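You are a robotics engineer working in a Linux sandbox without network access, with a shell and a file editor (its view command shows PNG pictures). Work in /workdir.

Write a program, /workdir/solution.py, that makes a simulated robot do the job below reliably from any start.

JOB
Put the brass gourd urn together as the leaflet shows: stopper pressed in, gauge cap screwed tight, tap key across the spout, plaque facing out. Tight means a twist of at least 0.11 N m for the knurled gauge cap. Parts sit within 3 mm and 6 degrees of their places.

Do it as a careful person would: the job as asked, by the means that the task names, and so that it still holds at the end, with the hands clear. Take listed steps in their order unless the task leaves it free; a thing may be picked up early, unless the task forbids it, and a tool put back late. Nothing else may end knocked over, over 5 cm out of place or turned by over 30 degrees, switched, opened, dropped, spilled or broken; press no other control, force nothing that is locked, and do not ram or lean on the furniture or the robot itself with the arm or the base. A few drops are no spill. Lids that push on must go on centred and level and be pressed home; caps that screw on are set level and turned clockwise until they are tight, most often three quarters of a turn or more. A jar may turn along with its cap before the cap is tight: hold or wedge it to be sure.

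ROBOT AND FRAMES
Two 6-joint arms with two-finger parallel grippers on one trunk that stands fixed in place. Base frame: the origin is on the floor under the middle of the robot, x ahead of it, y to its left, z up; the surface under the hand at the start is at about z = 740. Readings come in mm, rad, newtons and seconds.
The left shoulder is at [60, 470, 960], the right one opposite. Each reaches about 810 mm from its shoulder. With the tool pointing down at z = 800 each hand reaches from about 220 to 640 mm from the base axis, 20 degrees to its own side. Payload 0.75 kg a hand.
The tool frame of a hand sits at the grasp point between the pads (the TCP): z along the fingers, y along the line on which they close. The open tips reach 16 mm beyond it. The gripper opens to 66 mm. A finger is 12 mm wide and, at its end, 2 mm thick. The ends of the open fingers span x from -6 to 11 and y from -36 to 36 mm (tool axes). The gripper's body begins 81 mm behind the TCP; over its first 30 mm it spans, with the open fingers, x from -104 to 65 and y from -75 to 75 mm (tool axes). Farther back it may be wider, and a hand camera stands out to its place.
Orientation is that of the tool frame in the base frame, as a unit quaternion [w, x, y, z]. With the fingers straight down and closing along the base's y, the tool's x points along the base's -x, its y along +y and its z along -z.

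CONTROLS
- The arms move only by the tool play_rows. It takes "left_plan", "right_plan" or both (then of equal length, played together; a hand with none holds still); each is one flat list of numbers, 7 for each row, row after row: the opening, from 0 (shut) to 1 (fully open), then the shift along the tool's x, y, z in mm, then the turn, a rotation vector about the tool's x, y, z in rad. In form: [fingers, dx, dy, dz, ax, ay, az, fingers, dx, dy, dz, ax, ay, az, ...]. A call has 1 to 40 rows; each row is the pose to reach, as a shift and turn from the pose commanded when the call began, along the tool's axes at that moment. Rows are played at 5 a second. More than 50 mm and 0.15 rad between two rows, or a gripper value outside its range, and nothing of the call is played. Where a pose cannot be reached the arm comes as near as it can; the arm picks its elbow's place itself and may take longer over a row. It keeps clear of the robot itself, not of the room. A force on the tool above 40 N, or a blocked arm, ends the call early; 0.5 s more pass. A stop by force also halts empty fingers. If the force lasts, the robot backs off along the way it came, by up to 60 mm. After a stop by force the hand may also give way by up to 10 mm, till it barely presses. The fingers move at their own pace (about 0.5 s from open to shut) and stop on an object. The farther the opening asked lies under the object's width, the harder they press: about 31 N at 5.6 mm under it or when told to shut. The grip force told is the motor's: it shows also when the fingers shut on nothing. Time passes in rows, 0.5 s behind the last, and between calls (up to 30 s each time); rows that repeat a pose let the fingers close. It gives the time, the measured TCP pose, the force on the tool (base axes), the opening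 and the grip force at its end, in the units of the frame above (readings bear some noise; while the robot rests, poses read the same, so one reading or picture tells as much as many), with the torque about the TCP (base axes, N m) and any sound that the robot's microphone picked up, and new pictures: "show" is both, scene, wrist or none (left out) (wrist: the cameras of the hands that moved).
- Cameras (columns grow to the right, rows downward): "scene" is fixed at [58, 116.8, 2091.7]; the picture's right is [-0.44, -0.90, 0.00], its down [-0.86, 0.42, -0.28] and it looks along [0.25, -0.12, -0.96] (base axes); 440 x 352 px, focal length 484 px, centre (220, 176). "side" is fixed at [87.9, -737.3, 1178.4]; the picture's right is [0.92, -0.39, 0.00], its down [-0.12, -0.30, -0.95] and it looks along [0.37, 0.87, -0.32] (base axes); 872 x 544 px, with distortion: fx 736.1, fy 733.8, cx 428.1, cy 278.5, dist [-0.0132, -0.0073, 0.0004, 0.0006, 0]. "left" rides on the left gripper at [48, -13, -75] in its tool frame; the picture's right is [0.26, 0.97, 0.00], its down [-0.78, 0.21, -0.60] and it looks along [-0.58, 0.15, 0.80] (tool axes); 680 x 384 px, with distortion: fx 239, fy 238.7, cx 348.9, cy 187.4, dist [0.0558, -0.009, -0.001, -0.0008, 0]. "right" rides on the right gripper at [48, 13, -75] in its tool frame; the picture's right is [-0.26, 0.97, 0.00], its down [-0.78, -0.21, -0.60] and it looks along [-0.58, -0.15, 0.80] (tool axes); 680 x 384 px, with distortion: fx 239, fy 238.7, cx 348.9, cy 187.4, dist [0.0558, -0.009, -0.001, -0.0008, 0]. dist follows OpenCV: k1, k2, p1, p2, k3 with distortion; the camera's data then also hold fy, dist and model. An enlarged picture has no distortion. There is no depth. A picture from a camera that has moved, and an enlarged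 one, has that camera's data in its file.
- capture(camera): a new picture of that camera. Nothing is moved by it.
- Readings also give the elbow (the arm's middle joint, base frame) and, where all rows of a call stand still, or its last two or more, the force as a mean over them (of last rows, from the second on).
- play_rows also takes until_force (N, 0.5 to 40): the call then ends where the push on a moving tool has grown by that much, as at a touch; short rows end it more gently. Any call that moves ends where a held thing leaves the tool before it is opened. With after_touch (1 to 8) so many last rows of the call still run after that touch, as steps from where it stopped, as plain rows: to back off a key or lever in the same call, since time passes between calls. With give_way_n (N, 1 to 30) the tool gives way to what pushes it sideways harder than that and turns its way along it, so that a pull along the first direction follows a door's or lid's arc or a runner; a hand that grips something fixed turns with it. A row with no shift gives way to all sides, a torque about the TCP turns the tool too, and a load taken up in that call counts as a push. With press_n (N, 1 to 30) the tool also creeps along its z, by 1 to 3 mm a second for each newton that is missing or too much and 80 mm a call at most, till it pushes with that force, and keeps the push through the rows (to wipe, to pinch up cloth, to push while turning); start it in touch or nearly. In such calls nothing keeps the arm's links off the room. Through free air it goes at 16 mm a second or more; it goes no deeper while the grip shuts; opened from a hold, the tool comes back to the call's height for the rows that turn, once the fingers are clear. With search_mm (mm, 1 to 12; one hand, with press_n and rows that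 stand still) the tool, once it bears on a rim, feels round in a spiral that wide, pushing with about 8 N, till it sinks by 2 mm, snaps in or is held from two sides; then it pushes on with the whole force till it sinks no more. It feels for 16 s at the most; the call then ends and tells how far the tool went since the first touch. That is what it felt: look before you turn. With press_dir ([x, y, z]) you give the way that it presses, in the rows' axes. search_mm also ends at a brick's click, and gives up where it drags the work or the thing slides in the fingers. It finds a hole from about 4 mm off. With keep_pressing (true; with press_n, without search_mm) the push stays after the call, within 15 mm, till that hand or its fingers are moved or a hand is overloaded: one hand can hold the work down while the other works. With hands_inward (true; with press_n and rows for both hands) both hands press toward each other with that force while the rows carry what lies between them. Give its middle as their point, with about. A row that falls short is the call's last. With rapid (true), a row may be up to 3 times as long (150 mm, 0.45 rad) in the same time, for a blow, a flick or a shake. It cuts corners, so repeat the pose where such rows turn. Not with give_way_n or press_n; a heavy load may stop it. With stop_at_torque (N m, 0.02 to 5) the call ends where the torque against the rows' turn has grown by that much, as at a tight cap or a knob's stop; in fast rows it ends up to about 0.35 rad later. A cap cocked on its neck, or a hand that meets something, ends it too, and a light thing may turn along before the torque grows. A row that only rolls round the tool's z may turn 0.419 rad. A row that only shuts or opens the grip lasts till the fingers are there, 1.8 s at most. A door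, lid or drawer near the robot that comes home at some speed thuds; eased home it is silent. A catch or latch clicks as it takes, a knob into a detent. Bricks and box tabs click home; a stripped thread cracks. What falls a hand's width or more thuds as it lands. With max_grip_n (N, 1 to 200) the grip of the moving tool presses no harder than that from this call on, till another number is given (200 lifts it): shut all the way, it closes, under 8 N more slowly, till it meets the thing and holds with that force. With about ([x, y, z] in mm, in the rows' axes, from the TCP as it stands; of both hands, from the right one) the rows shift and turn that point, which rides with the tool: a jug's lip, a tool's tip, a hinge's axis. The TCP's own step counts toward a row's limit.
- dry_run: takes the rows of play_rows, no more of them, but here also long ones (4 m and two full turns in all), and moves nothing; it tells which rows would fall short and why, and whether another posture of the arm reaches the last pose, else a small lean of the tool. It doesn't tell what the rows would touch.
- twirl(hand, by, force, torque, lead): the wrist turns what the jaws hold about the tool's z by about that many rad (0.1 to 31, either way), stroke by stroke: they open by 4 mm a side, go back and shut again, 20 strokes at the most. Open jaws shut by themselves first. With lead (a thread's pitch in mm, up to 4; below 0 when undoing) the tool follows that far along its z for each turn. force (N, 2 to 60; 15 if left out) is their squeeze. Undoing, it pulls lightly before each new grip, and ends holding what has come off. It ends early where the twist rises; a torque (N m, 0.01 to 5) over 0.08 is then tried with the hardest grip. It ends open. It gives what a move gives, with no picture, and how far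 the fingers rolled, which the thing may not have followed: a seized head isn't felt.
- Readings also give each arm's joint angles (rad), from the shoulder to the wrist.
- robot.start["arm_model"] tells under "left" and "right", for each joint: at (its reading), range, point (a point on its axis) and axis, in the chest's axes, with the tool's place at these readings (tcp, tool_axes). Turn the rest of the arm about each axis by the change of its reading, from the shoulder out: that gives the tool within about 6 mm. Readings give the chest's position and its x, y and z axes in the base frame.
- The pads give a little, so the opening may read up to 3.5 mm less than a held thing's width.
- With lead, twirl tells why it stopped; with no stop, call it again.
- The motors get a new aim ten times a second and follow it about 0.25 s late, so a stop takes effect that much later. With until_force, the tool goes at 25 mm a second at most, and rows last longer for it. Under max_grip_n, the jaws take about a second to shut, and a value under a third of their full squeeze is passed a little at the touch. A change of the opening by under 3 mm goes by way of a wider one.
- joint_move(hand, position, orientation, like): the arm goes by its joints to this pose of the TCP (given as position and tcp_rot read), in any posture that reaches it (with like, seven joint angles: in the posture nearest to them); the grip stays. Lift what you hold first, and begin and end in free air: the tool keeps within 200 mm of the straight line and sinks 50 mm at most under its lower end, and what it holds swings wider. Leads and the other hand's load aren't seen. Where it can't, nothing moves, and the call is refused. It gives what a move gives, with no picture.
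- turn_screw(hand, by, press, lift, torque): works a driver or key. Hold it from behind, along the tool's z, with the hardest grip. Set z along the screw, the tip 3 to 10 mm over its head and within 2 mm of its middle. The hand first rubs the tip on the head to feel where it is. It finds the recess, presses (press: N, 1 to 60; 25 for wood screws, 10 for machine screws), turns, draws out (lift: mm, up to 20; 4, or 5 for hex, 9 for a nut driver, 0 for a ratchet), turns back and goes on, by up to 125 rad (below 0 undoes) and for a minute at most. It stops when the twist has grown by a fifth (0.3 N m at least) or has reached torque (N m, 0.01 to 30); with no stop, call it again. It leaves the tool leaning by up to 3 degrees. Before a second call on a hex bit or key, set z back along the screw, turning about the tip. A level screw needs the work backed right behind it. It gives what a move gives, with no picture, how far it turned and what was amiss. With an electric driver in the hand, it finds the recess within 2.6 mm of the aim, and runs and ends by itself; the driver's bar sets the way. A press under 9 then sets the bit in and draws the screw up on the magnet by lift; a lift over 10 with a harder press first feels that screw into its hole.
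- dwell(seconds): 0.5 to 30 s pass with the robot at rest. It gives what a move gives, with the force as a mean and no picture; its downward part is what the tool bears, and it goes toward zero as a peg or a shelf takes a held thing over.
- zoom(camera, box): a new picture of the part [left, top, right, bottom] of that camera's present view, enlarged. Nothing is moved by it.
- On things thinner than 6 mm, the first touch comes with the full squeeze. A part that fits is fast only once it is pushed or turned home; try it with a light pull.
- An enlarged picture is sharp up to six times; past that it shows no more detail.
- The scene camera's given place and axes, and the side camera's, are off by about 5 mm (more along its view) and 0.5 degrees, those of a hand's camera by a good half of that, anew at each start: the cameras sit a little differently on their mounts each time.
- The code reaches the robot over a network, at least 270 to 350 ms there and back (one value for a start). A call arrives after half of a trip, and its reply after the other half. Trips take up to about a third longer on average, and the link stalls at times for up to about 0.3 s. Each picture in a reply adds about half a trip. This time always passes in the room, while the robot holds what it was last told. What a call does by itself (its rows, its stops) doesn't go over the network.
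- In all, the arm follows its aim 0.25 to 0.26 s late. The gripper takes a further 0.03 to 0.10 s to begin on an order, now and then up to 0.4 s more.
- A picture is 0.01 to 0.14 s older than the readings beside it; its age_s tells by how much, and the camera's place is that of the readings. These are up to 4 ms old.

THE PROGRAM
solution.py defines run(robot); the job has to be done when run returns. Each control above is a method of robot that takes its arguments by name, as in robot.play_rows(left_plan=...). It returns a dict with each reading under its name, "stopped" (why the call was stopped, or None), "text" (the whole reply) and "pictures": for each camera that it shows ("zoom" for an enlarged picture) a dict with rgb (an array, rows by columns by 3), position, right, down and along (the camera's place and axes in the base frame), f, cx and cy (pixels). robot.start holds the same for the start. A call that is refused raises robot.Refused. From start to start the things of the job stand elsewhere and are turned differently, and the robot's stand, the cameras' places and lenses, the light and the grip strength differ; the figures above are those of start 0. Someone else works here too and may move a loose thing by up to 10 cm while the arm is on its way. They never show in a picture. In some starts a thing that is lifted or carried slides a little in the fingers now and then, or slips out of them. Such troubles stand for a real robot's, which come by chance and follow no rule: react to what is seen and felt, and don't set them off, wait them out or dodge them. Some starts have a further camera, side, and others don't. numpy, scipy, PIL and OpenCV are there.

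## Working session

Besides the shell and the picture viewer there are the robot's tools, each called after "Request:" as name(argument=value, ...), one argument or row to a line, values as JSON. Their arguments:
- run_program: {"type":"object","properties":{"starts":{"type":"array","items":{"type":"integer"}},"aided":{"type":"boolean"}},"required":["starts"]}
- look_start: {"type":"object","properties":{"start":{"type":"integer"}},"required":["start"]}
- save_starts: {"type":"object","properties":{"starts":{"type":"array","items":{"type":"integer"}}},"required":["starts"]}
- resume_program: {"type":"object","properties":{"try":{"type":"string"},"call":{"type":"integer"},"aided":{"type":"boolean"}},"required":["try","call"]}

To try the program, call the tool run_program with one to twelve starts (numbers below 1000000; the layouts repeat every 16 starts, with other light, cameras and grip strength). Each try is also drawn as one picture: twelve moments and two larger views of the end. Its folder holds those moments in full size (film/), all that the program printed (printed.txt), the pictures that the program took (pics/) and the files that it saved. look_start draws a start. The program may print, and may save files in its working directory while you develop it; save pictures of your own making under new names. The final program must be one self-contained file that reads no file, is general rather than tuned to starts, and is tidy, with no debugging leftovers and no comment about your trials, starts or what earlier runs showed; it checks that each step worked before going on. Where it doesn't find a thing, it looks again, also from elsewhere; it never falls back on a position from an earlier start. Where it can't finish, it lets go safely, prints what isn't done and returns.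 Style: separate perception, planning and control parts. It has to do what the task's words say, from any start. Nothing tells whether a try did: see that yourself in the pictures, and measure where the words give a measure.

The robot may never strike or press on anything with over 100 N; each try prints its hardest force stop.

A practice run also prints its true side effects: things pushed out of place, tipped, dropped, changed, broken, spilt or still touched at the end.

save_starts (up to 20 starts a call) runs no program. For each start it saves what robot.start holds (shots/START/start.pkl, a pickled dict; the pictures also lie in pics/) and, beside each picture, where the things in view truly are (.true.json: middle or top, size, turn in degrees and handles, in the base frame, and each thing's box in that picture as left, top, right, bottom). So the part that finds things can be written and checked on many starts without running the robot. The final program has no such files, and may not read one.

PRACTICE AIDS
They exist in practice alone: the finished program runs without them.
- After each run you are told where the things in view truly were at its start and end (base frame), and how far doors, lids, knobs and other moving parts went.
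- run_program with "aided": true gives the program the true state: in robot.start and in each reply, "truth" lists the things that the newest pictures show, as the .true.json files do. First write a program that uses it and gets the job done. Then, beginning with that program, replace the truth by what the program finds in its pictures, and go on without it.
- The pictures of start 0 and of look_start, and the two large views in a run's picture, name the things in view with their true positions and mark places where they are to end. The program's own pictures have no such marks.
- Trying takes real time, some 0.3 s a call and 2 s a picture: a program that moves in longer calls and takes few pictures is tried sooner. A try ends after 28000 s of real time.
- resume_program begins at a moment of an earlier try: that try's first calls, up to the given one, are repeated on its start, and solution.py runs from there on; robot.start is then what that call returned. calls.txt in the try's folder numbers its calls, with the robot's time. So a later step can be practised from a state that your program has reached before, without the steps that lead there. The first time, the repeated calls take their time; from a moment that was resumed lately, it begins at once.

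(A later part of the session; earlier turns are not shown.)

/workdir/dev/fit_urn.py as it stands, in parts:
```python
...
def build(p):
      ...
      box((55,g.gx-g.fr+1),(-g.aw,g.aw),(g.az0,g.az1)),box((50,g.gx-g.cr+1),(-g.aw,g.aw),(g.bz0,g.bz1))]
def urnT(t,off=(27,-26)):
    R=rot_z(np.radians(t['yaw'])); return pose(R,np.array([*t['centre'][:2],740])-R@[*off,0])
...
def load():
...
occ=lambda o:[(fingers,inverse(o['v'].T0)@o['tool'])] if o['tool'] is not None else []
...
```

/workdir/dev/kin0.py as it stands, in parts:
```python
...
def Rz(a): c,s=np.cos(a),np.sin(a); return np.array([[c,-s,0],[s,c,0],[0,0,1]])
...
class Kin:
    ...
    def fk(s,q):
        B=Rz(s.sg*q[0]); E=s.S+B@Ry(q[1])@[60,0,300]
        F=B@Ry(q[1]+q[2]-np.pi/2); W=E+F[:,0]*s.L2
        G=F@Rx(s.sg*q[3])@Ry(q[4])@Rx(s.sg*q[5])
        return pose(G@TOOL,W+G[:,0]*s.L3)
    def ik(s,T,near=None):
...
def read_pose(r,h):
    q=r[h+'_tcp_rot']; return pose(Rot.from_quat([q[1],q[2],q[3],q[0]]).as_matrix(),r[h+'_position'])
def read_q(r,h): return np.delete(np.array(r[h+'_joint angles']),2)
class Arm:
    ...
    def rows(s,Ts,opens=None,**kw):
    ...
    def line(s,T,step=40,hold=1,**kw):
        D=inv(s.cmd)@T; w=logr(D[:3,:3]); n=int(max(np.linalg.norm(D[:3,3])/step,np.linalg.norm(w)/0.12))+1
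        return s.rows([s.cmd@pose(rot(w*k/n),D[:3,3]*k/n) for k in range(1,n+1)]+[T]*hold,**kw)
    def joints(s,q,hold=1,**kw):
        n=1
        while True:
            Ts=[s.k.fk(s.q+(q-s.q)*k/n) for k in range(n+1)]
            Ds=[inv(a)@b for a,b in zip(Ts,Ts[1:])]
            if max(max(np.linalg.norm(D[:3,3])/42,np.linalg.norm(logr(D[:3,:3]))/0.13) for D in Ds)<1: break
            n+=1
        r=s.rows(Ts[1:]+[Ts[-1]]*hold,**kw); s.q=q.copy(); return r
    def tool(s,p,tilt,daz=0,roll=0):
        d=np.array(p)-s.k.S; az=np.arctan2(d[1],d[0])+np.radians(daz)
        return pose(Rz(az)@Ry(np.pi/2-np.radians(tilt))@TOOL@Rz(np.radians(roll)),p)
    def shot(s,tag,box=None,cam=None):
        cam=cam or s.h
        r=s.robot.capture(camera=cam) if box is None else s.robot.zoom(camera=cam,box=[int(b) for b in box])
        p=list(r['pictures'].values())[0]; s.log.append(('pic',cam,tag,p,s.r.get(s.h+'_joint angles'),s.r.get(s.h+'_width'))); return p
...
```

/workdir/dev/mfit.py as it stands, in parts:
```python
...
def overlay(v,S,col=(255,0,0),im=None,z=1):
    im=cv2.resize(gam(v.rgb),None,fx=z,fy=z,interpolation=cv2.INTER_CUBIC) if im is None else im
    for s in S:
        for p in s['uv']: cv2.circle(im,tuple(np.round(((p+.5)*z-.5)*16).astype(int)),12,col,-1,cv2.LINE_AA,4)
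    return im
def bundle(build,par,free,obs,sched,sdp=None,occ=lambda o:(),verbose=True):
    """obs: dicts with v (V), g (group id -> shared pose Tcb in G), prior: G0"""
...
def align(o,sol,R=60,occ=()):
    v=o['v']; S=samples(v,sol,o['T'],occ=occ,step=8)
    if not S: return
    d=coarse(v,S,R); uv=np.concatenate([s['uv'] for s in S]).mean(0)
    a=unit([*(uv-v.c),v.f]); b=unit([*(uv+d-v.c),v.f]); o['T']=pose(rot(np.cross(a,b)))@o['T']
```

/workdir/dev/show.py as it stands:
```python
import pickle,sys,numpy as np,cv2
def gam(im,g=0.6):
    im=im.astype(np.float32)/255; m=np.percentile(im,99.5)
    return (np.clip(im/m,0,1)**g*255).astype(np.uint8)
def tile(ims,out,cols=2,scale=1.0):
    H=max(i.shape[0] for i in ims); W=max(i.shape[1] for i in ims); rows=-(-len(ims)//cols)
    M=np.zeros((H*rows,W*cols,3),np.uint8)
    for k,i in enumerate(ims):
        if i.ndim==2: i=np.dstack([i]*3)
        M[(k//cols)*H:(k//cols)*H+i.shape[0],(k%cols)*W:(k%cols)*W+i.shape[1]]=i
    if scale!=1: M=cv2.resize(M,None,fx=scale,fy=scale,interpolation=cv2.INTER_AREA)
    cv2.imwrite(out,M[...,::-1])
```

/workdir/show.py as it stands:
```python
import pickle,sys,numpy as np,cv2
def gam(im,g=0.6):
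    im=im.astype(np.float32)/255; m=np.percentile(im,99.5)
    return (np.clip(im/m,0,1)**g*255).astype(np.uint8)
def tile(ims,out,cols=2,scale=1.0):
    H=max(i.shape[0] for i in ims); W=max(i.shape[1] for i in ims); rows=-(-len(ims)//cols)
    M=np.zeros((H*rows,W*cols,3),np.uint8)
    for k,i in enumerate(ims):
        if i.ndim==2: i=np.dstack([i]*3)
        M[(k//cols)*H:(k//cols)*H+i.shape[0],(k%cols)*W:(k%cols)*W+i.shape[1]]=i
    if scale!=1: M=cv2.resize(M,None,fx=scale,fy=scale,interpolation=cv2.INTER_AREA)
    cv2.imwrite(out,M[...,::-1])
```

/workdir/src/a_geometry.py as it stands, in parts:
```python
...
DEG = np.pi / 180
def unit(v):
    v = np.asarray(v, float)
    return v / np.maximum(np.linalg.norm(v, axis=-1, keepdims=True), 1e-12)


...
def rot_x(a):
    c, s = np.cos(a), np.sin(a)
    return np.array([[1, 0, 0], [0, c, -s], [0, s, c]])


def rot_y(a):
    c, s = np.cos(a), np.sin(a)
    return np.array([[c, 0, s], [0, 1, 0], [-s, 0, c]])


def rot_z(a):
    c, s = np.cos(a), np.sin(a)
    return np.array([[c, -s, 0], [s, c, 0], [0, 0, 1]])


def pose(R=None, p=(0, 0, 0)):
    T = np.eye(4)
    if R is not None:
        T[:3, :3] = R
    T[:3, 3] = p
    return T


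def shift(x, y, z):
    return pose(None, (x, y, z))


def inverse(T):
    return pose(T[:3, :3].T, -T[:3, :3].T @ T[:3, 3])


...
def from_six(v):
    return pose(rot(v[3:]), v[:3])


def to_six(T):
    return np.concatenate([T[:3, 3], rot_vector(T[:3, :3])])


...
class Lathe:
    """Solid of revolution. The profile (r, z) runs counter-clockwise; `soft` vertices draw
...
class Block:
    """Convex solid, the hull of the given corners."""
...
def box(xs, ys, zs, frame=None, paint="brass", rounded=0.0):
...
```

View /tmp/m.png

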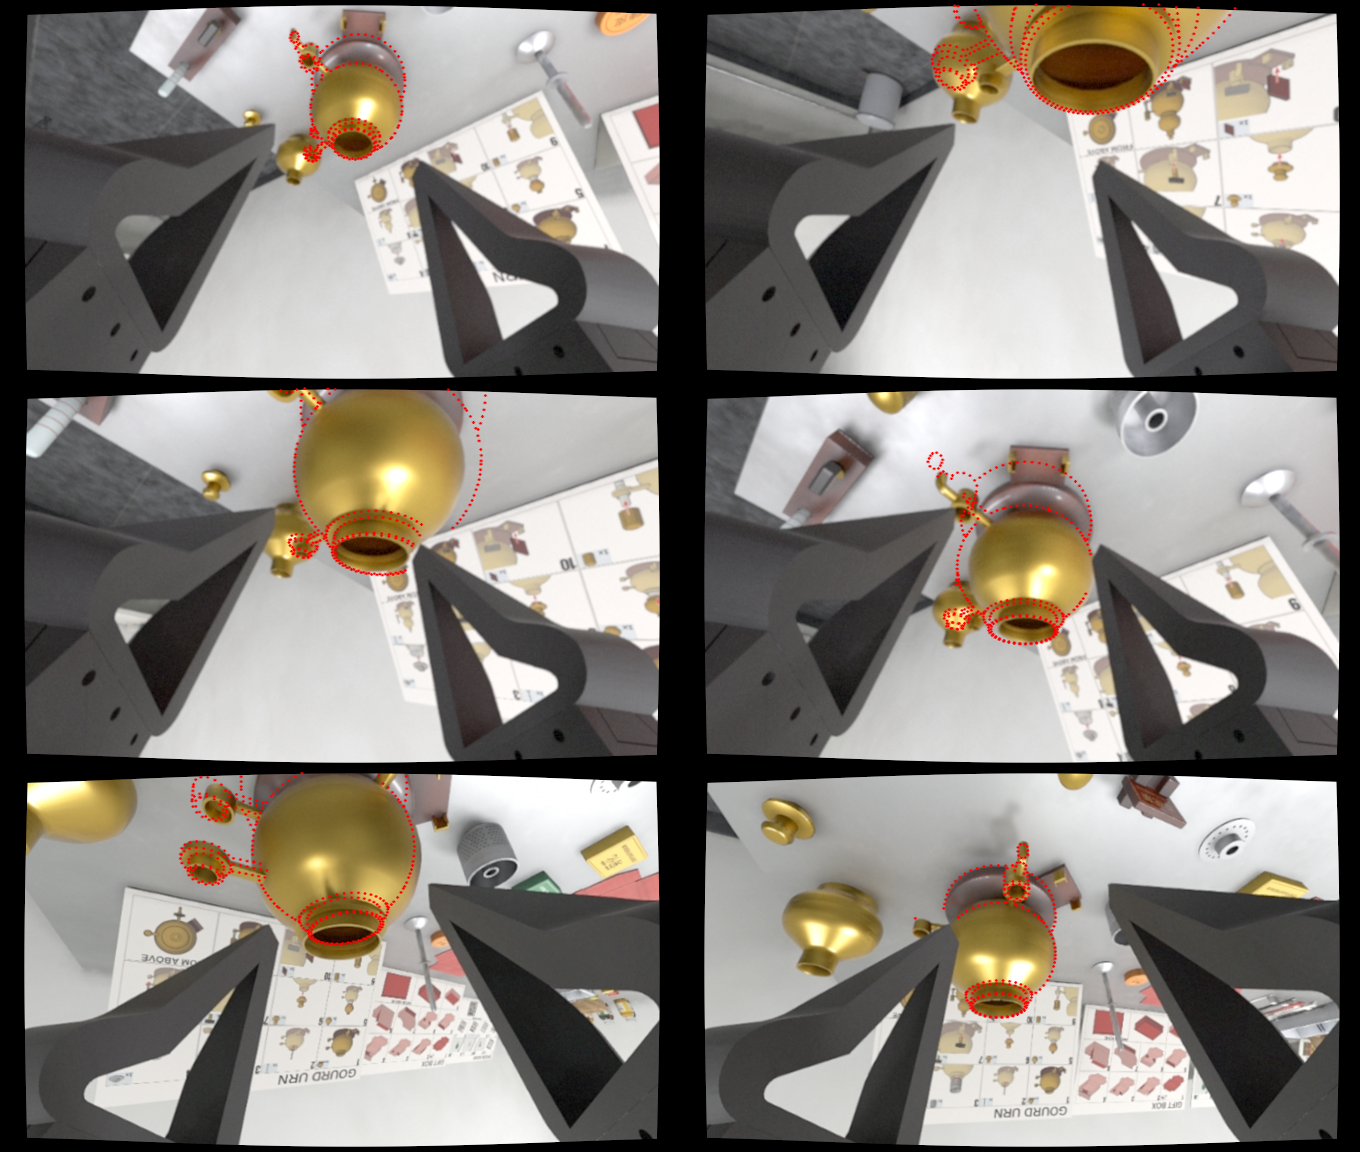

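```bash
cd /workdir/dev; cat > f2.py <<'EOF'
from fit_urn import *
obs=load()[:20]; seen=set(); sol=build(par)
for o in obs:
    if o['g'] not in seen: seen.add(o['g']); align(o,sol,50,occ(o))
first=obs[::5]
bundle(build,par,[],first,[(12,3,0),(8,2,0)],occ=occ)
bundle(build,par,[n for n in par if n not in('nz','lz0')],first,[(8,3,1),(8,2,1),(6,1.5,1)],occ=occ)
bundle(build,par,[n for n in par if n not in('nz','lz0')],obs,[(8,3,1),(8,2,1),(6,1.5,1),(4,1.5,1)],occ=occ)
tile([overlay(o['v'],o['S']) for o in [obs[i] for i in (0,6,14,15,16,17)]],'/tmp/m.png',2)
pickle.dump((par,{o['g']:o['T'] for o in first}),open('urn1.pkl','wb'))
for o in first: print(np.round(to_six(inverse(o['T0'])@o['T'])*[1,1,1,57.3,57.3,57.3],1))
EOF
time python3 f2.py
```

```text
support [0.66, 0.78, 0.77, 0.69]
pr=75.52, ph=17.91(±0.4), pc=1.59(±0.5), nr=29.66, ni=28.99, lr=36.03, lz=135.84, tx=98.24, tr=12.15, ti=8.78(±0.1), tz=65.62, tz0=39.86(±0.2), pz=52.59, pipr=5.31, sx=127.68(±0.2), sr=4.80, sz=37.57(±0.3), gx=96.96(±0.2), gr=9.00, gi=7.72(±0.2), gz=117.34, fr=13.42, fz=109.56(±0.2), fz0=103.64(±0.2), cr=10.27, ci=9.64(±0.2), cz=60.04(±0.2), cz0=44.28(±0.3), aw=0.32(±0.3), az0=101.98(±0.4), az1=105.68(±0.2), bz0=38.89(±0.9), bz1=43.44(±0.8), b30=42.70(±0.4), b36=56.08(±0.2), b44=63.36(±0.2), b52=66.83(±0.2), b60=69.72(±0.2), b70=71.77, b80=71.31, b90=68.77(±0.2), b100=64.70(±0.2), b108=60.81(±0.1), b116=54.04(±0.2), b122=46.03(±0.3), b128=38.22(±0.5)
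support [0.92, 0.93, 0.94, 0.92]
pr=76.09, ph=18.86, pc=3.11, nr=30.11, ni=28.58, lr=36.13, lz=135.94, tx=98.57, tr=12.42, ti=8.93, tz=65.50, tz0=39.84, pz=52.38, pipr=5.44, sx=128.16, sr=4.92, sz=37.30, gx=96.57, gr=9.22, gi=7.70, gz=117.88, fr=13.54, fz=109.77, fz0=103.80, cr=10.59, ci=10.58, cz=59.50, cz0=44.42, aw=-0.00, az0=101.78, az1=106.05, bz0=37.66(±0.4), bz1=42.53(±0.4), b30=42.87(±1.6), b36=56.84, b44=63.53, b52=66.97, b60=69.99, b70=72.00, b80=71.60, b90=68.95, b100=64.97, b108=61.00, b116=54.22, b122=46.31, b128=38.27
support [0.84, 0.64, 0.95, 0.46, 0.93, 0.88, 0.87, 0.94, 0.56, 0.94, 0.93, 0.86, 0.98, 0.75, 0.99, 0.91, 0.84, 0.84, 0.79, 0.98]
[22.8  7.4 -1.6 -0.2 -0.3  0.5]
[22.7  7.7 -2.8  0.1  0.2 -0.2]
[25.1  5.9  1.9  0.1 -0.1 -0. ]
[16.7  3.1 -4.5 -0.1 -0.2 -0.1]
real	0m3.056s
user	0m3.964s
sys	0m0.330s
```

View /tmp/m.png

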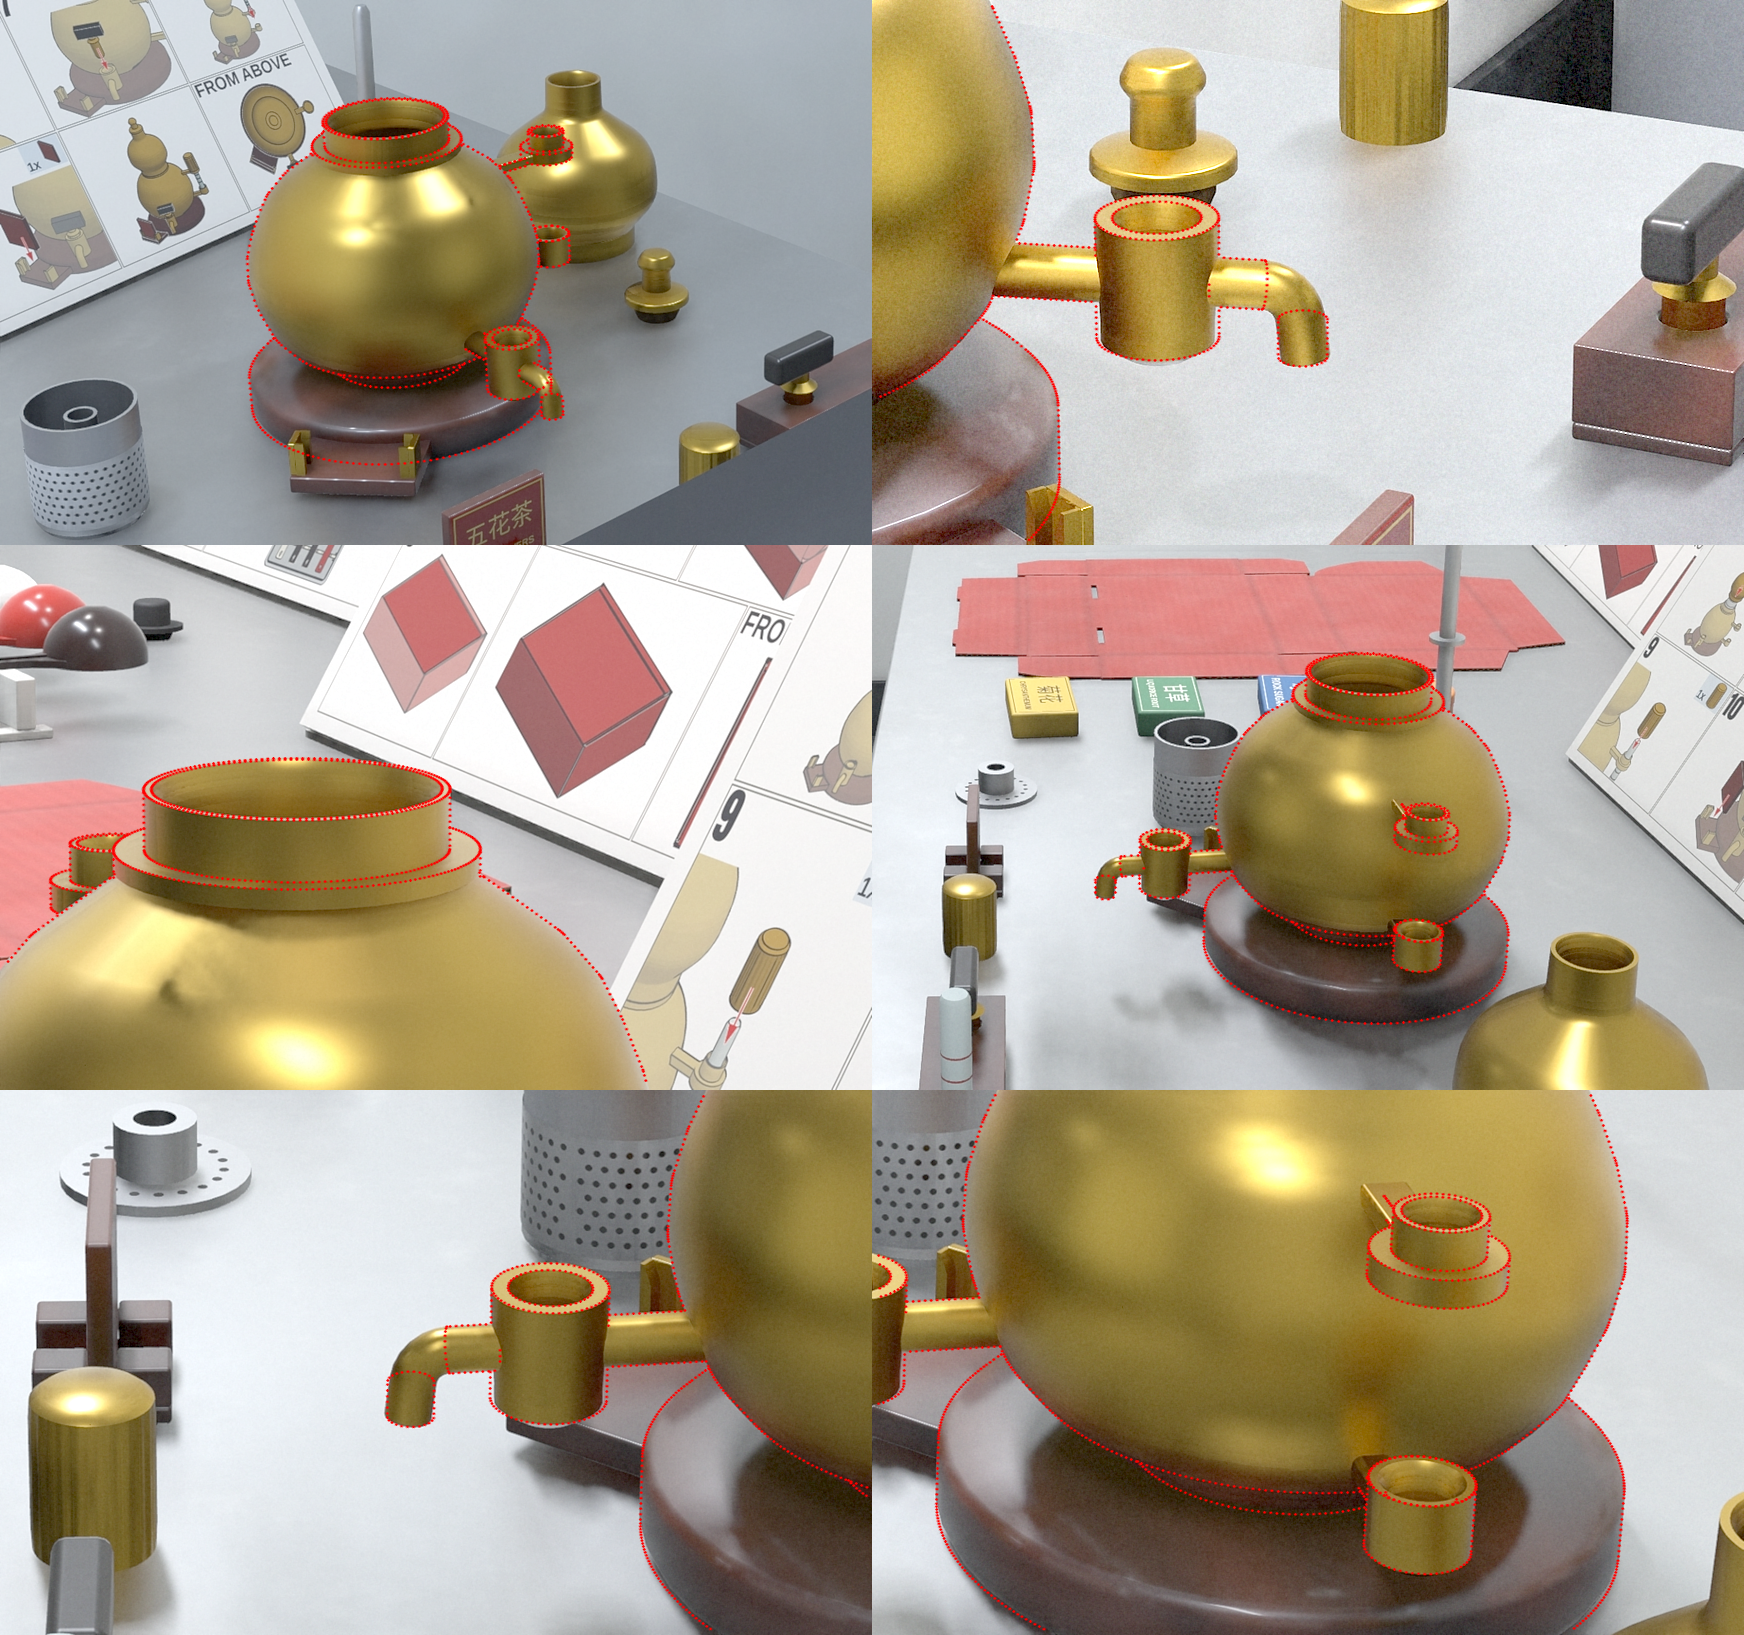

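```bash
cd /workdir/dev; sed -i 's/off=(27,-26)/off=(6.5,-28.5)/' fit_urn.py; cat > f3.py <<'EOF'
from fit_urn import *
obs=load()[:20]; par,Ts=pickle.load(open('urn1.pkl','rb'))
def ray(o,uv):
    T=inverse(Ts[o['g']]); v=o['v']; return T[:3,3],unit(T[:3,:3]@[*(np.array(uv)-v.c),v.f])
def tri(a,b):
    A=0;B=0
    for o,uv in ((obs[3],((a[0]-785)/.9,a[1]/.9)),(obs[8],((b[0]-785)/.9,(b[1]-490.5)/.9))):
        p,d=ray(o,uv); M=np.eye(3)-np.outer(d,d); A=A+M; B=B+M@p
    return np.linalg.solve(A,B)
P=[tri(*x) for x in (((1007,279),(1016,835)),((1277,290),(1248,765)),((1008,311),(1018,869)),((1003,209),(1009,762)),((1019,179),(977,743)),((1007,276),(1011,831)),((1273,220),(1240,695)))]
m=(P[0]+P[1])/2; a=np.arctan2(m[1],m[0]); print(np.degrees(a),np.degrees(np.arctan2(*(P[1]-P[0])[1::-1])))
for p in P: print(np.round(rot_z(-a)@p,1))
ims=[]
for i,(cx,cy) in ((3,(280,250)),(3,(530,260)),(8,(250,320)),(8,(475,255)),(13,(415,510))):
    im=gam(obs[i]['v'].rgb); ims.append(cv2.resize(im[max(0,cy-75):cy+75,cx-60:cx+60],None,fx=3,fy=3,interpolation=cv2.INTER_CUBIC))
tile(ims[:4],'/tmp/m.png',4)
EOF
python3 f3.py
```

```text
-134.8350788251602 -44.7167006964908
[108.4 -29.2  11.2]
[108.3  29.2  10.4]
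[109.1 -29.4   3.8]
[106.7 -29.2  27.3]
[ 93.5 -29.3  26.9]
[107.1 -29.5  11.5]
[106.2  28.8  26.2]
```

View /tmp/m.png

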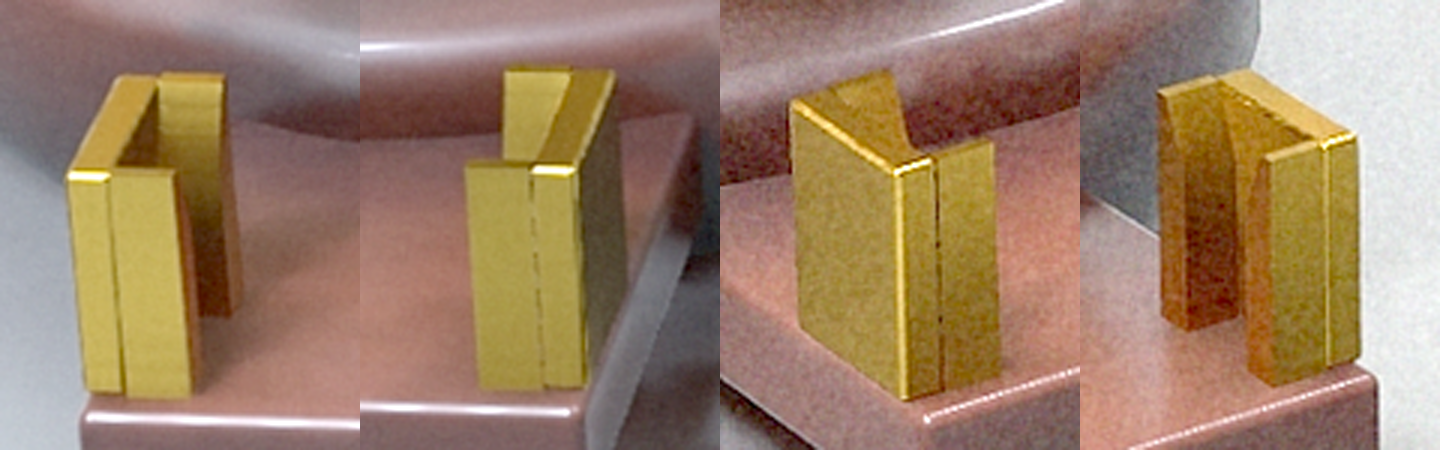

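```bash
cd /workdir/dev; cat > fit_urn2.py <<'EOF'
from mfit import *
from fit_urn import fingers,urnT,mk,load,occ
ZB=[28,32,36,44,52,60,70,80,90,100,108,116,122,128]
par,_=pickle.load(open('urn1.pkl','rb')); par.pop('b30')
par.update(b28=48,b32=52.5,b36=56.8,aw=4,ci=9.3,lz0=130,bz0=46,bz1=51,az0=104,az1=109,gi=7.6,hx=108.5,hw=29.2,hz0=4,hz1=11,wz=27,w0=93.5,w1=106.5,wi=26,wo=29,li=21.5,ha=-135,b0=44)
def build(p):
    g=type('o',(),p)
    body=[(0,g.ph-1),(g.b0,g.ph-1),(g.b0,24)]+[(p[f'b{z}'],z) for z in ZB]+[(g.lr-2,131),(0,131)]
    G=shift(g.gx,0,0); Tt=shift(0,-g.tx,0); H=pose(rot_x(np.pi/2),(0,0,g.pz)); K=pose(rot_z(g.ha*DEG))
    S=[Lathe([(0,0),(g.pr,0),(g.pr,g.ph-g.pc),(g.pr-g.pc,g.ph),(0,g.ph)]),Lathe(body,soft=[1,len(body)-2]),
      Lathe([(g.ni,g.lz0),(g.lr,g.lz0),(g.lr,g.lz),(g.nr,g.lz),(g.nr,g.nz),(g.ni,g.nz)],soft=[0]),
      Lathe([(0,g.tz0),(g.tr,g.tz0),(g.tr,g.tz),(g.ti,g.tz),(7.5,g.tz-3),(7.5,g.tz0+2),(0,g.tz0+2)],Tt,marks=[3],soft=[5]),
      Lathe([(0,55),(g.pipr,55),(g.pipr,g.tx-g.tr+1),(0,g.tx-g.tr+1)],H,soft=[1,2]),
      Lathe([(0,g.tx+g.tr-1),(g.sr,g.tx+g.tr-1),(g.sr,g.sx-8),(0,g.sx-8)],H,soft=[1,2]),
      Lathe([(0,g.sz),(g.sr,g.sz),(g.sr,g.pz-7),(0,g.pz-7)],shift(0,-g.sx,0),soft=[2]),
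      Lathe([(6.8,g.fz0),(g.fr,g.fz0),(g.fr,g.fz),(g.gr,g.fz),(g.gr,g.gz),(g.gi,g.gz),(6.8,g.gz-2)],G,marks=[5]),
      Lathe([(0,g.cz0),(g.cr,g.cz0),(g.cr,g.cz),(g.ci,g.cz),(7,g.cz-3),(7,g.cz0+2),(0,g.cz0+2)],G,marks=[3],soft=[5]),
      box((55,g.gx-g.fr+1),(-g.aw,g.aw),(g.az0,g.az1)),box((50,g.gx-g.cr+1),(-g.aw,g.aw),(g.bz0,g.bz1)),
      box((60,g.hx),(-g.hw,g.hw),(g.hz0,g.hz1),K)]
    for s in (1,-1):
        S.append(box((g.w0,g.w1),(s*g.wi,s*g.wo),(g.hz1,g.wz),K))
        for x,d in ((g.w0,1),(g.w1,-1)):
            S.append(Block([(x+d*t,s*y,z) for t,z in ((0,g.hz1),(3,g.hz1),(3,g.wz-7),(1,g.wz),(0,g.wz)) for y in (g.li,g.wi)],K))
    return S
if __name__=='__main__':
    obs=load(); sol=build(par); _,Ts=pickle.load(open('urn1.pkl','rb'))
    side=obs[:20]
    for o in side: o['T']=Ts[o['g']].copy()
    free=[n for n in par if n not in('nz',)]
    bundle(build,par,free,side,[(8,3,0),(8,2,1),(6,1.5,1),(4,1.5,1)],occ=occ)
    for o in side[::5]: print(np.round(to_six(inverse(o['T0'])@o['T'])*[1,1,1,57.3,57.3,57.3],1))
    sol=build(par)
    first=[o for o in obs if o.get('kind')=='full']
    for o in first: align(o,sol,40,occ(o))
    bundle(build,par,[],first,[(10,3,0),(8,2,0),(6,1.5,0),(4,1.,0)],occ=occ)
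    for o in first:
        true=o['W']@inverse(o['T'])@inverse(o['v'].T0)@o['tool']
        print(o['mv'][1][0],np.round(to_six(inverse(o['tool'])@true)*[1,1,1,57.3,57.3,57.3],1),np.round(np.sqrt(np.diag(o['C']))*[1,1,1,57.3,57.3,57.3],1),round(np.mean(o['w']>.5),2))
    pickle.dump((par,{o['g']:o['T'] for o in first+side[::5]}),open('urn2.pkl','wb'))
EOF
python3 fit_urn2.py
```

```text
pr=76.05, ph=18.12(±0.2), pc=2.24(±0.2), nr=30.10, ni=28.57, lr=36.10, lz=135.94, lz0=130.65, tx=98.52, tr=12.42, ti=8.93, tz=65.51, tz0=39.85, pz=52.39, pipr=5.44, sx=128.10, sr=4.93, sz=37.30, gx=96.57, gr=9.22, gi=7.69, gz=117.86, fr=13.54, fz=109.77, fz0=103.79, cr=10.59, ci=8.76, cz=59.53, cz0=44.45, aw=4.31, az0=103.78, az1=108.87, bz0=48.77(±0.2), bz1=52.09(±0.2), b36=56.82, b44=63.49, b52=66.92, b60=69.96, b70=71.97, b80=71.58, b90=68.93, b100=64.95, b108=60.99, b116=54.22, b122=46.31, b128=38.24, b28=46.37, b32=51.40, hx=109.24, hw=28.97, hz0=3.45, hz1=10.88, wz=27.20, w0=93.65, w1=106.91, wi=26.51, wo=28.98, li=22.06, ha=-135.02, b0=41.02(±0.2)
support [0.92, 0.85, 0.94, 0.82, 0.91, 0.93, 0.91, 0.92, 0.9, 0.89, 0.95, 0.89, 0.93, 0.88, 0.93, 0.94, 0.86, 0.88, 0.86, 0.92]
[ 2.1  4.5 -1.5 -0.2 -0.3  0.6]
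[ 2.2  5.2 -2.8  0.1  0.2 -0.2]
[ 4.4  3.5  1.9  0.1 -0.1 -0. ]
[-3.5  0.5 -4.4 -0.1 -0.2 -0.2]
support [0.77, 0.78, 0.79, 0.39, 0.83, 0.8, 0.79, 0.75, 0.68, 0.76, 0.77, 0.85, 0.86, 0.87, 0.93, 0.66, 0.84, 0.88, 0.85, 0.86, 0.86, 0.87]
l [ 15.3  -5.  -12.6  -0.4  -1.9   2.9] [0.6 0.5 0.8 0.3 0.3 0.3] 0.7
l [ 10.6  -3.3 -11.8  -0.2  -1.4   2.8] [0.4 0.4 0.5 0.2 0.2 0.2] 0.7
l [  7.   -2.7 -14.   -0.6  -1.2   2.7] [1.3 1.5 1.4 0.5 0.3 0.5] 0.69
l [-9.   3.7 -2.1 -4.3  7.4 -7.3] [0.5 1.  0.3 0.3 0.2 0.4] 0.31
l [  8.9  -2.8 -10.2  -0.5  -1.5   2.6] [0.3 0.4 0.3 0.2 0.2 0.2] 0.69
l [12.1 -2.9 -7.7 -0.3 -2.   2.8] [0.4 0.4 0.3 0.2 0.2 0.2] 0.68
l [11.6 -5.3 -9.1 -1.4 -1.5  1.6] [0.4 0.4 0.4 0.2 0.3 0.3] 0.71
l [13.5 -4.1 -6.1 -0.1 -2.   3.3] [0.4 0.6 0.4 0.3 0.2 0.2] 0.64
l [ 10.7 -10.9 -10.5  -2.4  -1.6   0.6] [0.4 0.5 0.3 0.3 0.2 0.3] 0.61
l [13.6 -3.9 -7.2 -0.2 -1.8  2.8] [0.5 0.5 0.7 0.3 0.3 0.2] 0.66
l [ 14.7  -5.5 -11.9  -0.6  -1.9   2.9] [0.6 0.5 0.8 0.3 0.3 0.3] 0.69
r [ 2.4  2.1 -2.4  3.  -0.7 -4.2] [0.5 0.5 0.8 0.3 0.3 0.2] 0.74
r [-0.1  2.  -0.7  2.7 -0.4 -4.4] [0.3 0.3 0.5 0.2 0.2 0.2] 0.77
r [-2.1  7.6 -3.5  3.3 -0.  -2.7] [1.1 1.8 1.2 0.6 0.4 5.7] 0.75
r [-2.   9.7  2.1  3.1 -0.3 -3.1] [0.4 0.7 0.2 0.2 0.2 5.7] 0.9
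r [-0.5 11.3  1.1  3.9 -0.7 -1.5] [0.2 0.3 0.2 0.2 0.1 0.2] 0.55
r [ 2.1  2.   1.5  2.7 -0.9 -4.8] [0.4 0.5 0.4 0.3 0.2 0.3] 0.74
r [ 3.1  5.2  1.5  2.1 -2.8 -4.7] [0.4 0.6 0.4 0.3 0.2 0.2] 0.78
r [ 1.7  1.9  1.7  2.3  0.9 -5. ] [0.6 0.6 0.4 0.2 0.2 0.3] 0.74
r [ 0.6  7.4  0.7  0.5 -0.6 -5.8] [0.3 0.3 0.2 0.2 0.1 0.2] 0.74
r [ 1.8  1.2 -0.4  3.7 -0.4 -2.3] [0.5 0.6 0.6 0.3 0.3 0.3] 0.79
r [ 1.6  1.6 -2.1  2.9 -0.6 -4.3] [0.5 0.5 0.8 0.3 0.3 0.2] 0.74
```

```bash
cd /workdir/dev; cat > f4.py <<'EOF'
from fit_urn2 import *
from kin0 import Kin,read_q,read_pose
from scipy.optimize import least_squares
par,Ts=pickle.load(open('urn2.pkl','rb')); obs=load()[20:]; sol=build(par)
for o in obs: o['T']=Ts[o['g']].copy()
G={}
for o in obs: G.setdefault(o['g'],o)
G=list(G.values())
bundle(build,par,[],obs,[(6,1.5,0),(4,1.,0),(4,1.,0)],occ=occ,verbose=False)
def grav(k,q):
    def U(q):
        T=k.fk(q); W=T[:3,3]-T[:3,2]*k.L3; E=k.S+rot_z(k.sg*q[0])@rot_y(q[1])@[60,0,300]
        return 9.81e-3*(0.8*(0.7*E[2])+0.75*(0.5*E[2]+0.5*W[2])+0.7*(T[2,3]-T[2,2]*130-T[2,0]*10))
    return np.array([-(U(q+1e-4*e)-U(q))/1e-4 for e in np.eye(6)])
def model(x,o,mode):
    h=o['mv'][1]; k=Kin(h); x=x[:18] if h=='left' else x[18:36]
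    camread=o['v'].T0; tool=o['tool']; q=k.ik(tool,read_q(o['mv'][3],h))
    if 'g' not in o or 'grav' not in o: o['grav']=grav(k,q)
    return k.fk(q+x[:6]+x[12:18]*o['grav'])@inverse(k.fk(q))@camread@from_six(x[6:12])
def res(x,mode,raw=False):
    out=[]
    for o in G:
        W=o['W']@shift(*x[36:39])@pose(rot_z(x[39])); T=inverse(model(x,o,mode))@W
        e=to_six(inverse(o['T'])@T); C=o['C']+np.diag([.1,.1,.1,1e-6,1e-6,1e-6])
        out.append(np.linalg.solve(np.linalg.cholesky(C),e) if not raw else to_six(inverse(inverse(T)@inverse(o['v'].T0)@o['tool'])@inverse(o['T'])@inverse(o['v'].T0)@o['tool']))
    if raw: return np.array(out)
    sd=np.array(([.05]*6+[3,3,3,.006,.006,.006]+[1e-6,.005,.005,.05,.05,.05])*2+[1,1,.3,.01])
    return np.concatenate(out+[x/sd*.5])
x=least_squares(res,np.zeros(40),args=(0,),loss='cauchy',f_scale=1.5,x_scale='jac').x
np.set_printoptions(suppress=True,linewidth=150)
for h in (0,18): print(np.degrees(x[h:h+6]).round(2),x[h+6:h+9].round(1),np.degrees(x[h+9:h+12]).round(2),np.degrees(x[h+12:h+18]).round(2))
print(x[36:].round(2))
R=res(x,0,True)
for o,r in zip(G,R): print(o['mv'][1][0],(r*[1,1,1,57.3,57.3,57.3]).round(1),read_q(o['mv'][3],o['mv'][1]).round(2),o['grav'][1:].round(1))
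EOF
python3 f4.py
```

```text
[-0.19 -0.97  1.89  0.27 -1.48 -3.06] [ -1.2  -3.7 -13.2] [0.41 0.21 0.21] [ 0.    0.05 -0.38 -2.59  0.2   0.23]
[ 1.11  0.1   0.53 -2.98 -0.1  -2.02] [ 0.1 -1.3 -0.3] [ 0.06 -0.13 -0.12] [-0.    0.01 -0.26  0.25 -0.18 -0.13]
[ 0.38  0.25 -0.03 -0.  ]
l [-1.  -0.8 -1.  -0.   0.2  0. ] [ 0.84  0.3   1.2   0.    1.29 -0.  ] [ 6.3  3.4 -0.   0.2  0. ]
l [-0.8 -0.3 -0.2 -0.   0.1  0. ] [ 0.84  0.55  1.02  0.    1.24 -0.  ] [ 7.5  3.4 -0.   0.2  0. ]
l [ 0.1 -1.  -3.6 -0.4 -0.3 -0.1] [ 0.84  0.68  0.9   0.    0.88 -0.  ] [ 8.2  3.5 -0.   0.4 -0. ]
l [-15.4   5.9   9.1  -4.1   8.4 -10.1] [ 0.84  0.68  1.14  0.    0.54 -0.01] [ 8.1  3.5 -0.   0.4 -0. ]
l [ 0.3 -0.4  0.6 -0.3 -0.3 -0.1] [ 0.84  0.59  1.22  0.    0.82 -0.  ] [ 7.7  3.4 -0.   0.3 -0. ]
l [ 0.6 -0.1  1.1 -0.  -0.2  0.1] [ 0.84  0.51  1.32  0.    1.06 -0.  ] [ 7.1  3.2 -0.   0.2 -0. ]
l [ 1.3 -1.3  0.7 -0.2 -0.3 -0.3] [ 0.62  0.5   1.35  0.2   1.   -0.57] [ 7.1  3.2 -0.1  0.2  0. ]
l [ 0.9 -0.1  1.1 -0.1 -0.1  0.1] [ 1.07  0.49  1.36 -0.19  1.    0.57] [ 7.1  3.2  0.1  0.2 -0. ]
l [-0.1  0.  -0.3  0.1  0.  -0. ] [ 0.85  0.31  1.78  0.    0.37 -0.  ] [ 6.   3.1 -0.   0.4  0. ]
l [ 0.1 -0.4 -0.1 -0.  -0.  -0.1] [0.85 0.82 0.48 0.   2.01 0.  ] [ 8.2  3.   0.  -0.  -0. ]
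l [-1.  -0.7 -0.6 -0.   0.2 -0. ] [ 0.84  0.32  1.2   0.    1.29 -0.  ] [ 6.4  3.4 -0.   0.2  0. ]
r [-0.4  0.7 -0.7  0.1  0.1  0. ] [ 0.78  0.16  1.41  0.    1.23 -0.  ] [ 5.5  3.4  0.   0.2 -0. ]
r [-0.4  0.   0.3 -0.   0.1 -0. ] [ 0.78  0.38  1.29 -0.    1.14 -0.  ] [ 6.6  3.4  0.   0.2 -0. ]
r [-0.7  1.6 -3.3  1.9  0.3  2.4] [ 0.78  0.5   1.21 -0.    0.74  0.  ] [ 7.4  3.5  0.   0.4 -0. ]
r [-1.   1.2  1.3  2.5  0.2  2.4] [ 0.78  0.53  1.4  -0.01  0.43  0.  ] [ 7.4  3.4  0.   0.4 -0. ]
r [-1.1  5.4  0.3  1.9  0.1  3.2] [0.78 0.45 1.46 0.   0.72 0.  ] [ 6.9  3.3 -0.   0.3  0. ]
r [ 0.3 -0.4  0.  -0.1  0.1 -0.1] [ 0.78  0.36  1.55 -0.    0.98  0.  ] [ 6.4  3.2  0.   0.2 -0. ]
r [ 0.5  0.2  0.4  0.1 -0.1  0.1] [ 1.03  0.36  1.56 -0.22  0.93  0.6 ] [ 6.4  3.2  0.1  0.2 -0. ]
r [ 0.2  0.1  0.2  0.1 -0.1  0. ] [ 0.54  0.36  1.56  0.21  0.93 -0.6 ] [ 6.4  3.2 -0.1  0.2  0. ]
r [ 0.5  0.1  0.1 -0.  -0.2 -0.1] [ 0.78  0.2   1.95 -0.    0.32 -0.  ] [ 5.3  3.   0.   0.4 -0. ]
r [-0.4  0.2 -0.1  0.   0.   0.1] [ 0.79  0.56  0.96 -0.    1.8   0.  ] [ 7.3  3.1  0.  -0.  -0. ]
r [-0.1  0.7 -0.4  0.1  0.1  0. ] [ 0.78  0.18  1.4  -0.    1.23  0.  ] [ 5.6  3.4  0.   0.2 -0. ]
```

```bash
cd /workdir; cat > solution.py <<'EOF'
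import sys; sys.path.insert(0,'/workdir/dev')
from kin0 import *
def run(robot):
    log=[]; A={h:Arm(robot,h,log) for h in ('left','right')}
    T={t['name'].split()[-1]:t for t in robot.start['truth']}
    U=np.array(T['urn']['centre']); U[2]=740; U=U-Rz(np.radians(T['urn']['yaw']))@[6.5,-28.5,0]
    park={h:A[h].k.ik(A[h].tool([250,-330*A[h].k.sg,1100],20)) for h in A}
    rng=np.random.default_rng(0)
    for h in A:
        a=A[h]; t=a.cmd.copy(); t[2,3]=max(t[2,3],1060); a.line(t); a.joints(park[h])
        r=robot.joint_move(hand=h,position=list(a.cmd[:3,3]),orientation=list(np.roll(Rot.from_matrix(a.cmd[:3,:3]).as_quat(),1)))
        print(r['text'][:200] if h=='left' else '')
    for h in A:
        a=A[h]; u=unit((U-a.k.S)*[1,1,0]); n=np.array([-u[1],u[0],0])
        q0=a.k.ik(a.tool(U-u*110+[0,0,200],20),a.q)
        a.joints(q0,hold=5); p=a.shot('z',[0,0,680,384])
        box=[170,0,530,230]
        for j in range(6):
            for s in (1,-1):
                e=np.eye(6)[j]*s*(0.04 if j<3 else 0.1)
                a.rows([a.k.fk(q0+e*f) for f in (.5,1,1,1,1,.5,0,0,0,0,0,0,0,0)]); a.shot(f'j{j}{s:+d}',box)
        for k in range(4):
            e=rng.choice([-1,1],6)*np.array([.012,.02,.02,.03,.03,.03])
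            fs=[f*s for f,s in zip(np.linspace(1,0.05,9),[1,-1]*5) for _ in range(2 if k<2 else 3)]
            a.rows([a.k.fk(q0+e*f) for f in fs+[0]*3]); a.shot('dither',box)
        robot.dwell(seconds=10); a.shot('dwell',box)
        for roll in (-60,60,0):
            q=q0.copy(); q[5]+=np.radians(roll); a.joints(q,hold=5); a.shot(f'roll{roll}',[0,0,680,384])
        for op in (0.5,0.0,1):
            a.open=op; a.rows([a.cmd]*5); a.shot(f'open{op}',[0,0,680,384]); a.shot(f'open{op}z',[250,110,450,260])
        a.joints(park[h])
    pickle.dump((log,T),open('log.pkl','wb'))
EOF
```

```text
(no output)
```

Request:
run_program(
  starts=[2],
  aided=true,
)

```text
start 2: the program crashed; ended at 79 s after 37 calls; force stops 0; side effects: none; picture: runs/007_start2/film.png
truly, at the start (base frame, mm): brass gourd urn middle [469.0, 20.0, 814.0], turned -63.0 degrees; riser stem middle [564.0, 232.0, 822.0], turned 3.0 degrees; herb basket middle [462.0, 226.0, 767.0], turned 177.0 degrees; spreader disc middle [351.0, 220.0, 748.0], turned 112.0 degrees; brass dome middle [446.0, -210.0, 792.0], turned 112.0 degrees; tap key middle [284.0, -125.0, 767.0], turned -90.0 degrees; sight tube middle [284.0, -225.0, 789.0], turned 90.0 degrees; red tea plaque middle [284.0, 60.0, 766.0], turned -90.0 degrees; brass stopper middle [277.0, -14.0, 759.0], turned -156.0 degrees; knurled gauge cap middle [350.0, -164.0, 758.0], turned -78.0 degrees; yellow packet middle [324.0, 305.0, 749.0], turned -86.0 degrees; green packet middle [409.0, 305.0, 749.0], turned -90.0 degrees; blue packet middle [494.0, 305.0, 749.0], turned -94.0 degrees; red gift box right front ear middle [339.0, 404.0, 741.0], turned to -0.0 degrees (shut 90.0, open 0.0); orange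 tin middle [579.0, 310.0, 749.0], turned -90.0 degrees; red gift box right side middle [434.0, 404.0, 741.0], turned to 0.0 degrees (shut 90.0, open 0.0)
truly, at the end (base frame, mm): brass gourd urn middle [469.0, 20.0, 814.0], turned -63.0 degrees; riser stem middle [564.0, 232.0, 822.0], turned 3.0 degrees; herb basket middle [462.0, 226.0, 767.0], turned 177.0 degrees; spreader disc middle [351.0, 220.0, 748.0], turned 112.0 degrees; brass dome middle [446.0, -210.0, 792.0], turned 112.0 degrees; tap key middle [284.0, -125.0, 767.0], turned -90.0 degrees; sight tube middle [284.0, -225.0, 789.0], turned 90.0 degrees; red tea plaque middle [284.0, 60.0, 766.0], turned -90.0 degrees; brass stopper middle [277.0, -14.0, 759.0], turned -156.0 degrees; knurled gauge cap middle [350.0, -164.0, 758.0], turned -78.0 degrees; green packet middle [409.0, 305.0, 749.0], turned -90.0 degrees; blue packet middle [494.0, 305.0, 749.0], turned -94.0 degrees; yellow packet middle [324.0, 305.0, 749.0], turned -86.0 degrees; orange tin middle [579.0, 310.0, 749.0], turned -90.0 degrees; red gift box right side middle [434.0, 404.0, 741.0], turned to 0.0 degrees (shut 90.0, open 0.0); red gift box right front ear middle [339.0, 404.0, 741.0], turned to -0.0 degrees (shut 90.0, open 0.0)
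truly, parts that move: red gift box right front ear turns from 90 (shut) to 0 (open) degrees: -0 at the start, -0 to -0 on the way, -0 at the end; red gift box right side turns from 90 (shut) to 0 (open) degrees: 0 at the start, 0 to 0 on the way, 0 at the end; red gift box inner wall turns from 90 (shut) to 0 (open) degrees: -0 at the start, -0 to -0 on the way, -0 at the end; red gift box wall top turns from 90 (shut) to 0 (open) degrees: -0 at the start, -0 to -0 on the way, -0 at the end
t: 5.3
left_position: [249.2, 330.7, 1098.0]
left_tcp_rot: [0.163, 0.309, 0.935, -0.055]
left_ft_force: [-1.0, -1.2, 1.4]
left_moment: [0.06, 0.03, 0.06]
left_width: 66.1
left_gripper_force: 0.1
left_

Traceback (most recent call last):
  File "solution.py", line 25, in run
    a.rows([a.k.fk(q0+e*f) for f in fs+[0]*3]); a.shot('dither',box)
    ~~~~~~^^^^^^^^^^^^^^^^^^^^^^^^^^^^^^^^^^^^
  File "/workdir/dev/kin0.py", line 50, in rows
    r=s.robot.play_rows(**{s.h+'_plan':[float(x) for x in plan]},**kw); s.cmd=Ts[i:i+40][-1]; s.r=r
Refused: row 4 steps farther than a row can; nothing moved
```

```bash
cd /workdir/dev; cat > f5.py <<'EOF'
from fit_urn2 import *
from kin0 import Kin,read_q,read_pose
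import glob
np.set_printoptions(suppress=True,linewidth=170)
par,Ts=pickle.load(open('urn2.pkl','rb')); sol=build(par)
log,T=pickle.load(open(sorted(glob.glob('../runs/*_start2/log.pkl'))[-1],'rb')); W=urnT(T['urn'])
HE={}
def he(h):
    s=-1 if h=='left' else 1
    return s
prev={}
for l in log:
    if l[0]=='move': last=l; continue
    if l[2].startswith('open'): continue
    h=l[1]; k=Kin(h); o=mk(l[3],0,W,[30,30,30,.1,.1,.1],read_pose(last[3],h))
    if h not in prev:
        HE[h]=inverse(o['tool'])@o['v'].T0; align(o,sol,40,occ(o)); sched=[(10,3,0),(8,2,0),(6,1.5,0),(4,1,0)]
    else:
        o['T']=inverse(prev[h]@o['v'].T0)@W; align(o,sol,20,occ(o)); sched=[(10,3,0),(6,1.5,0),(4,1,0)]
    bundle(build,par,[],[o],sched,occ=occ,verbose=False)
    true=W@inverse(o['T'])
    if l[2] in('z','j0+1'): prev[h]=true@inverse(o['v'].T0)
    tr=o['v'].T0@inverse(HE[h]); qr=k.ik(tr,read_q(last[3],h)); qt=k.ik(true@inverse(HE[h]),qr); qc=k.ik(last[2],qr)
    print(h[0],l[2].ljust(7),'read-cmd',((qr-qc)*1000).round(1),'true-read',((qt-qr)*1000).round(0),(true@inverse(HE[h])-tr)[:3,3].round(1),round(np.mean(o['w']>.5),2))
P=[l for l in log if l[0]=='pic' and l[2].startswith('open')]
tile([gam(l[3]['rgb']) for l in P[:4]+P[8:10]],'/tmp/m.png',2); print([l[5] for l in P])
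EOF
python3 f5.py
```

```text
Traceback (most recent call last):
  File "/workdir/dev/f5.py", line 6, in <module>
    log,T=pickle.load(open(sorted(glob.glob('../runs/*_start2/log.pkl'))[-1],'rb')); W=urnT(T['urn'])
                           ~~~~~~~~~~~~~~~~~~~~~~~~~~~~~~~~~~~~~~~~~~~~~^^^^
IndexError: list index out of range
```

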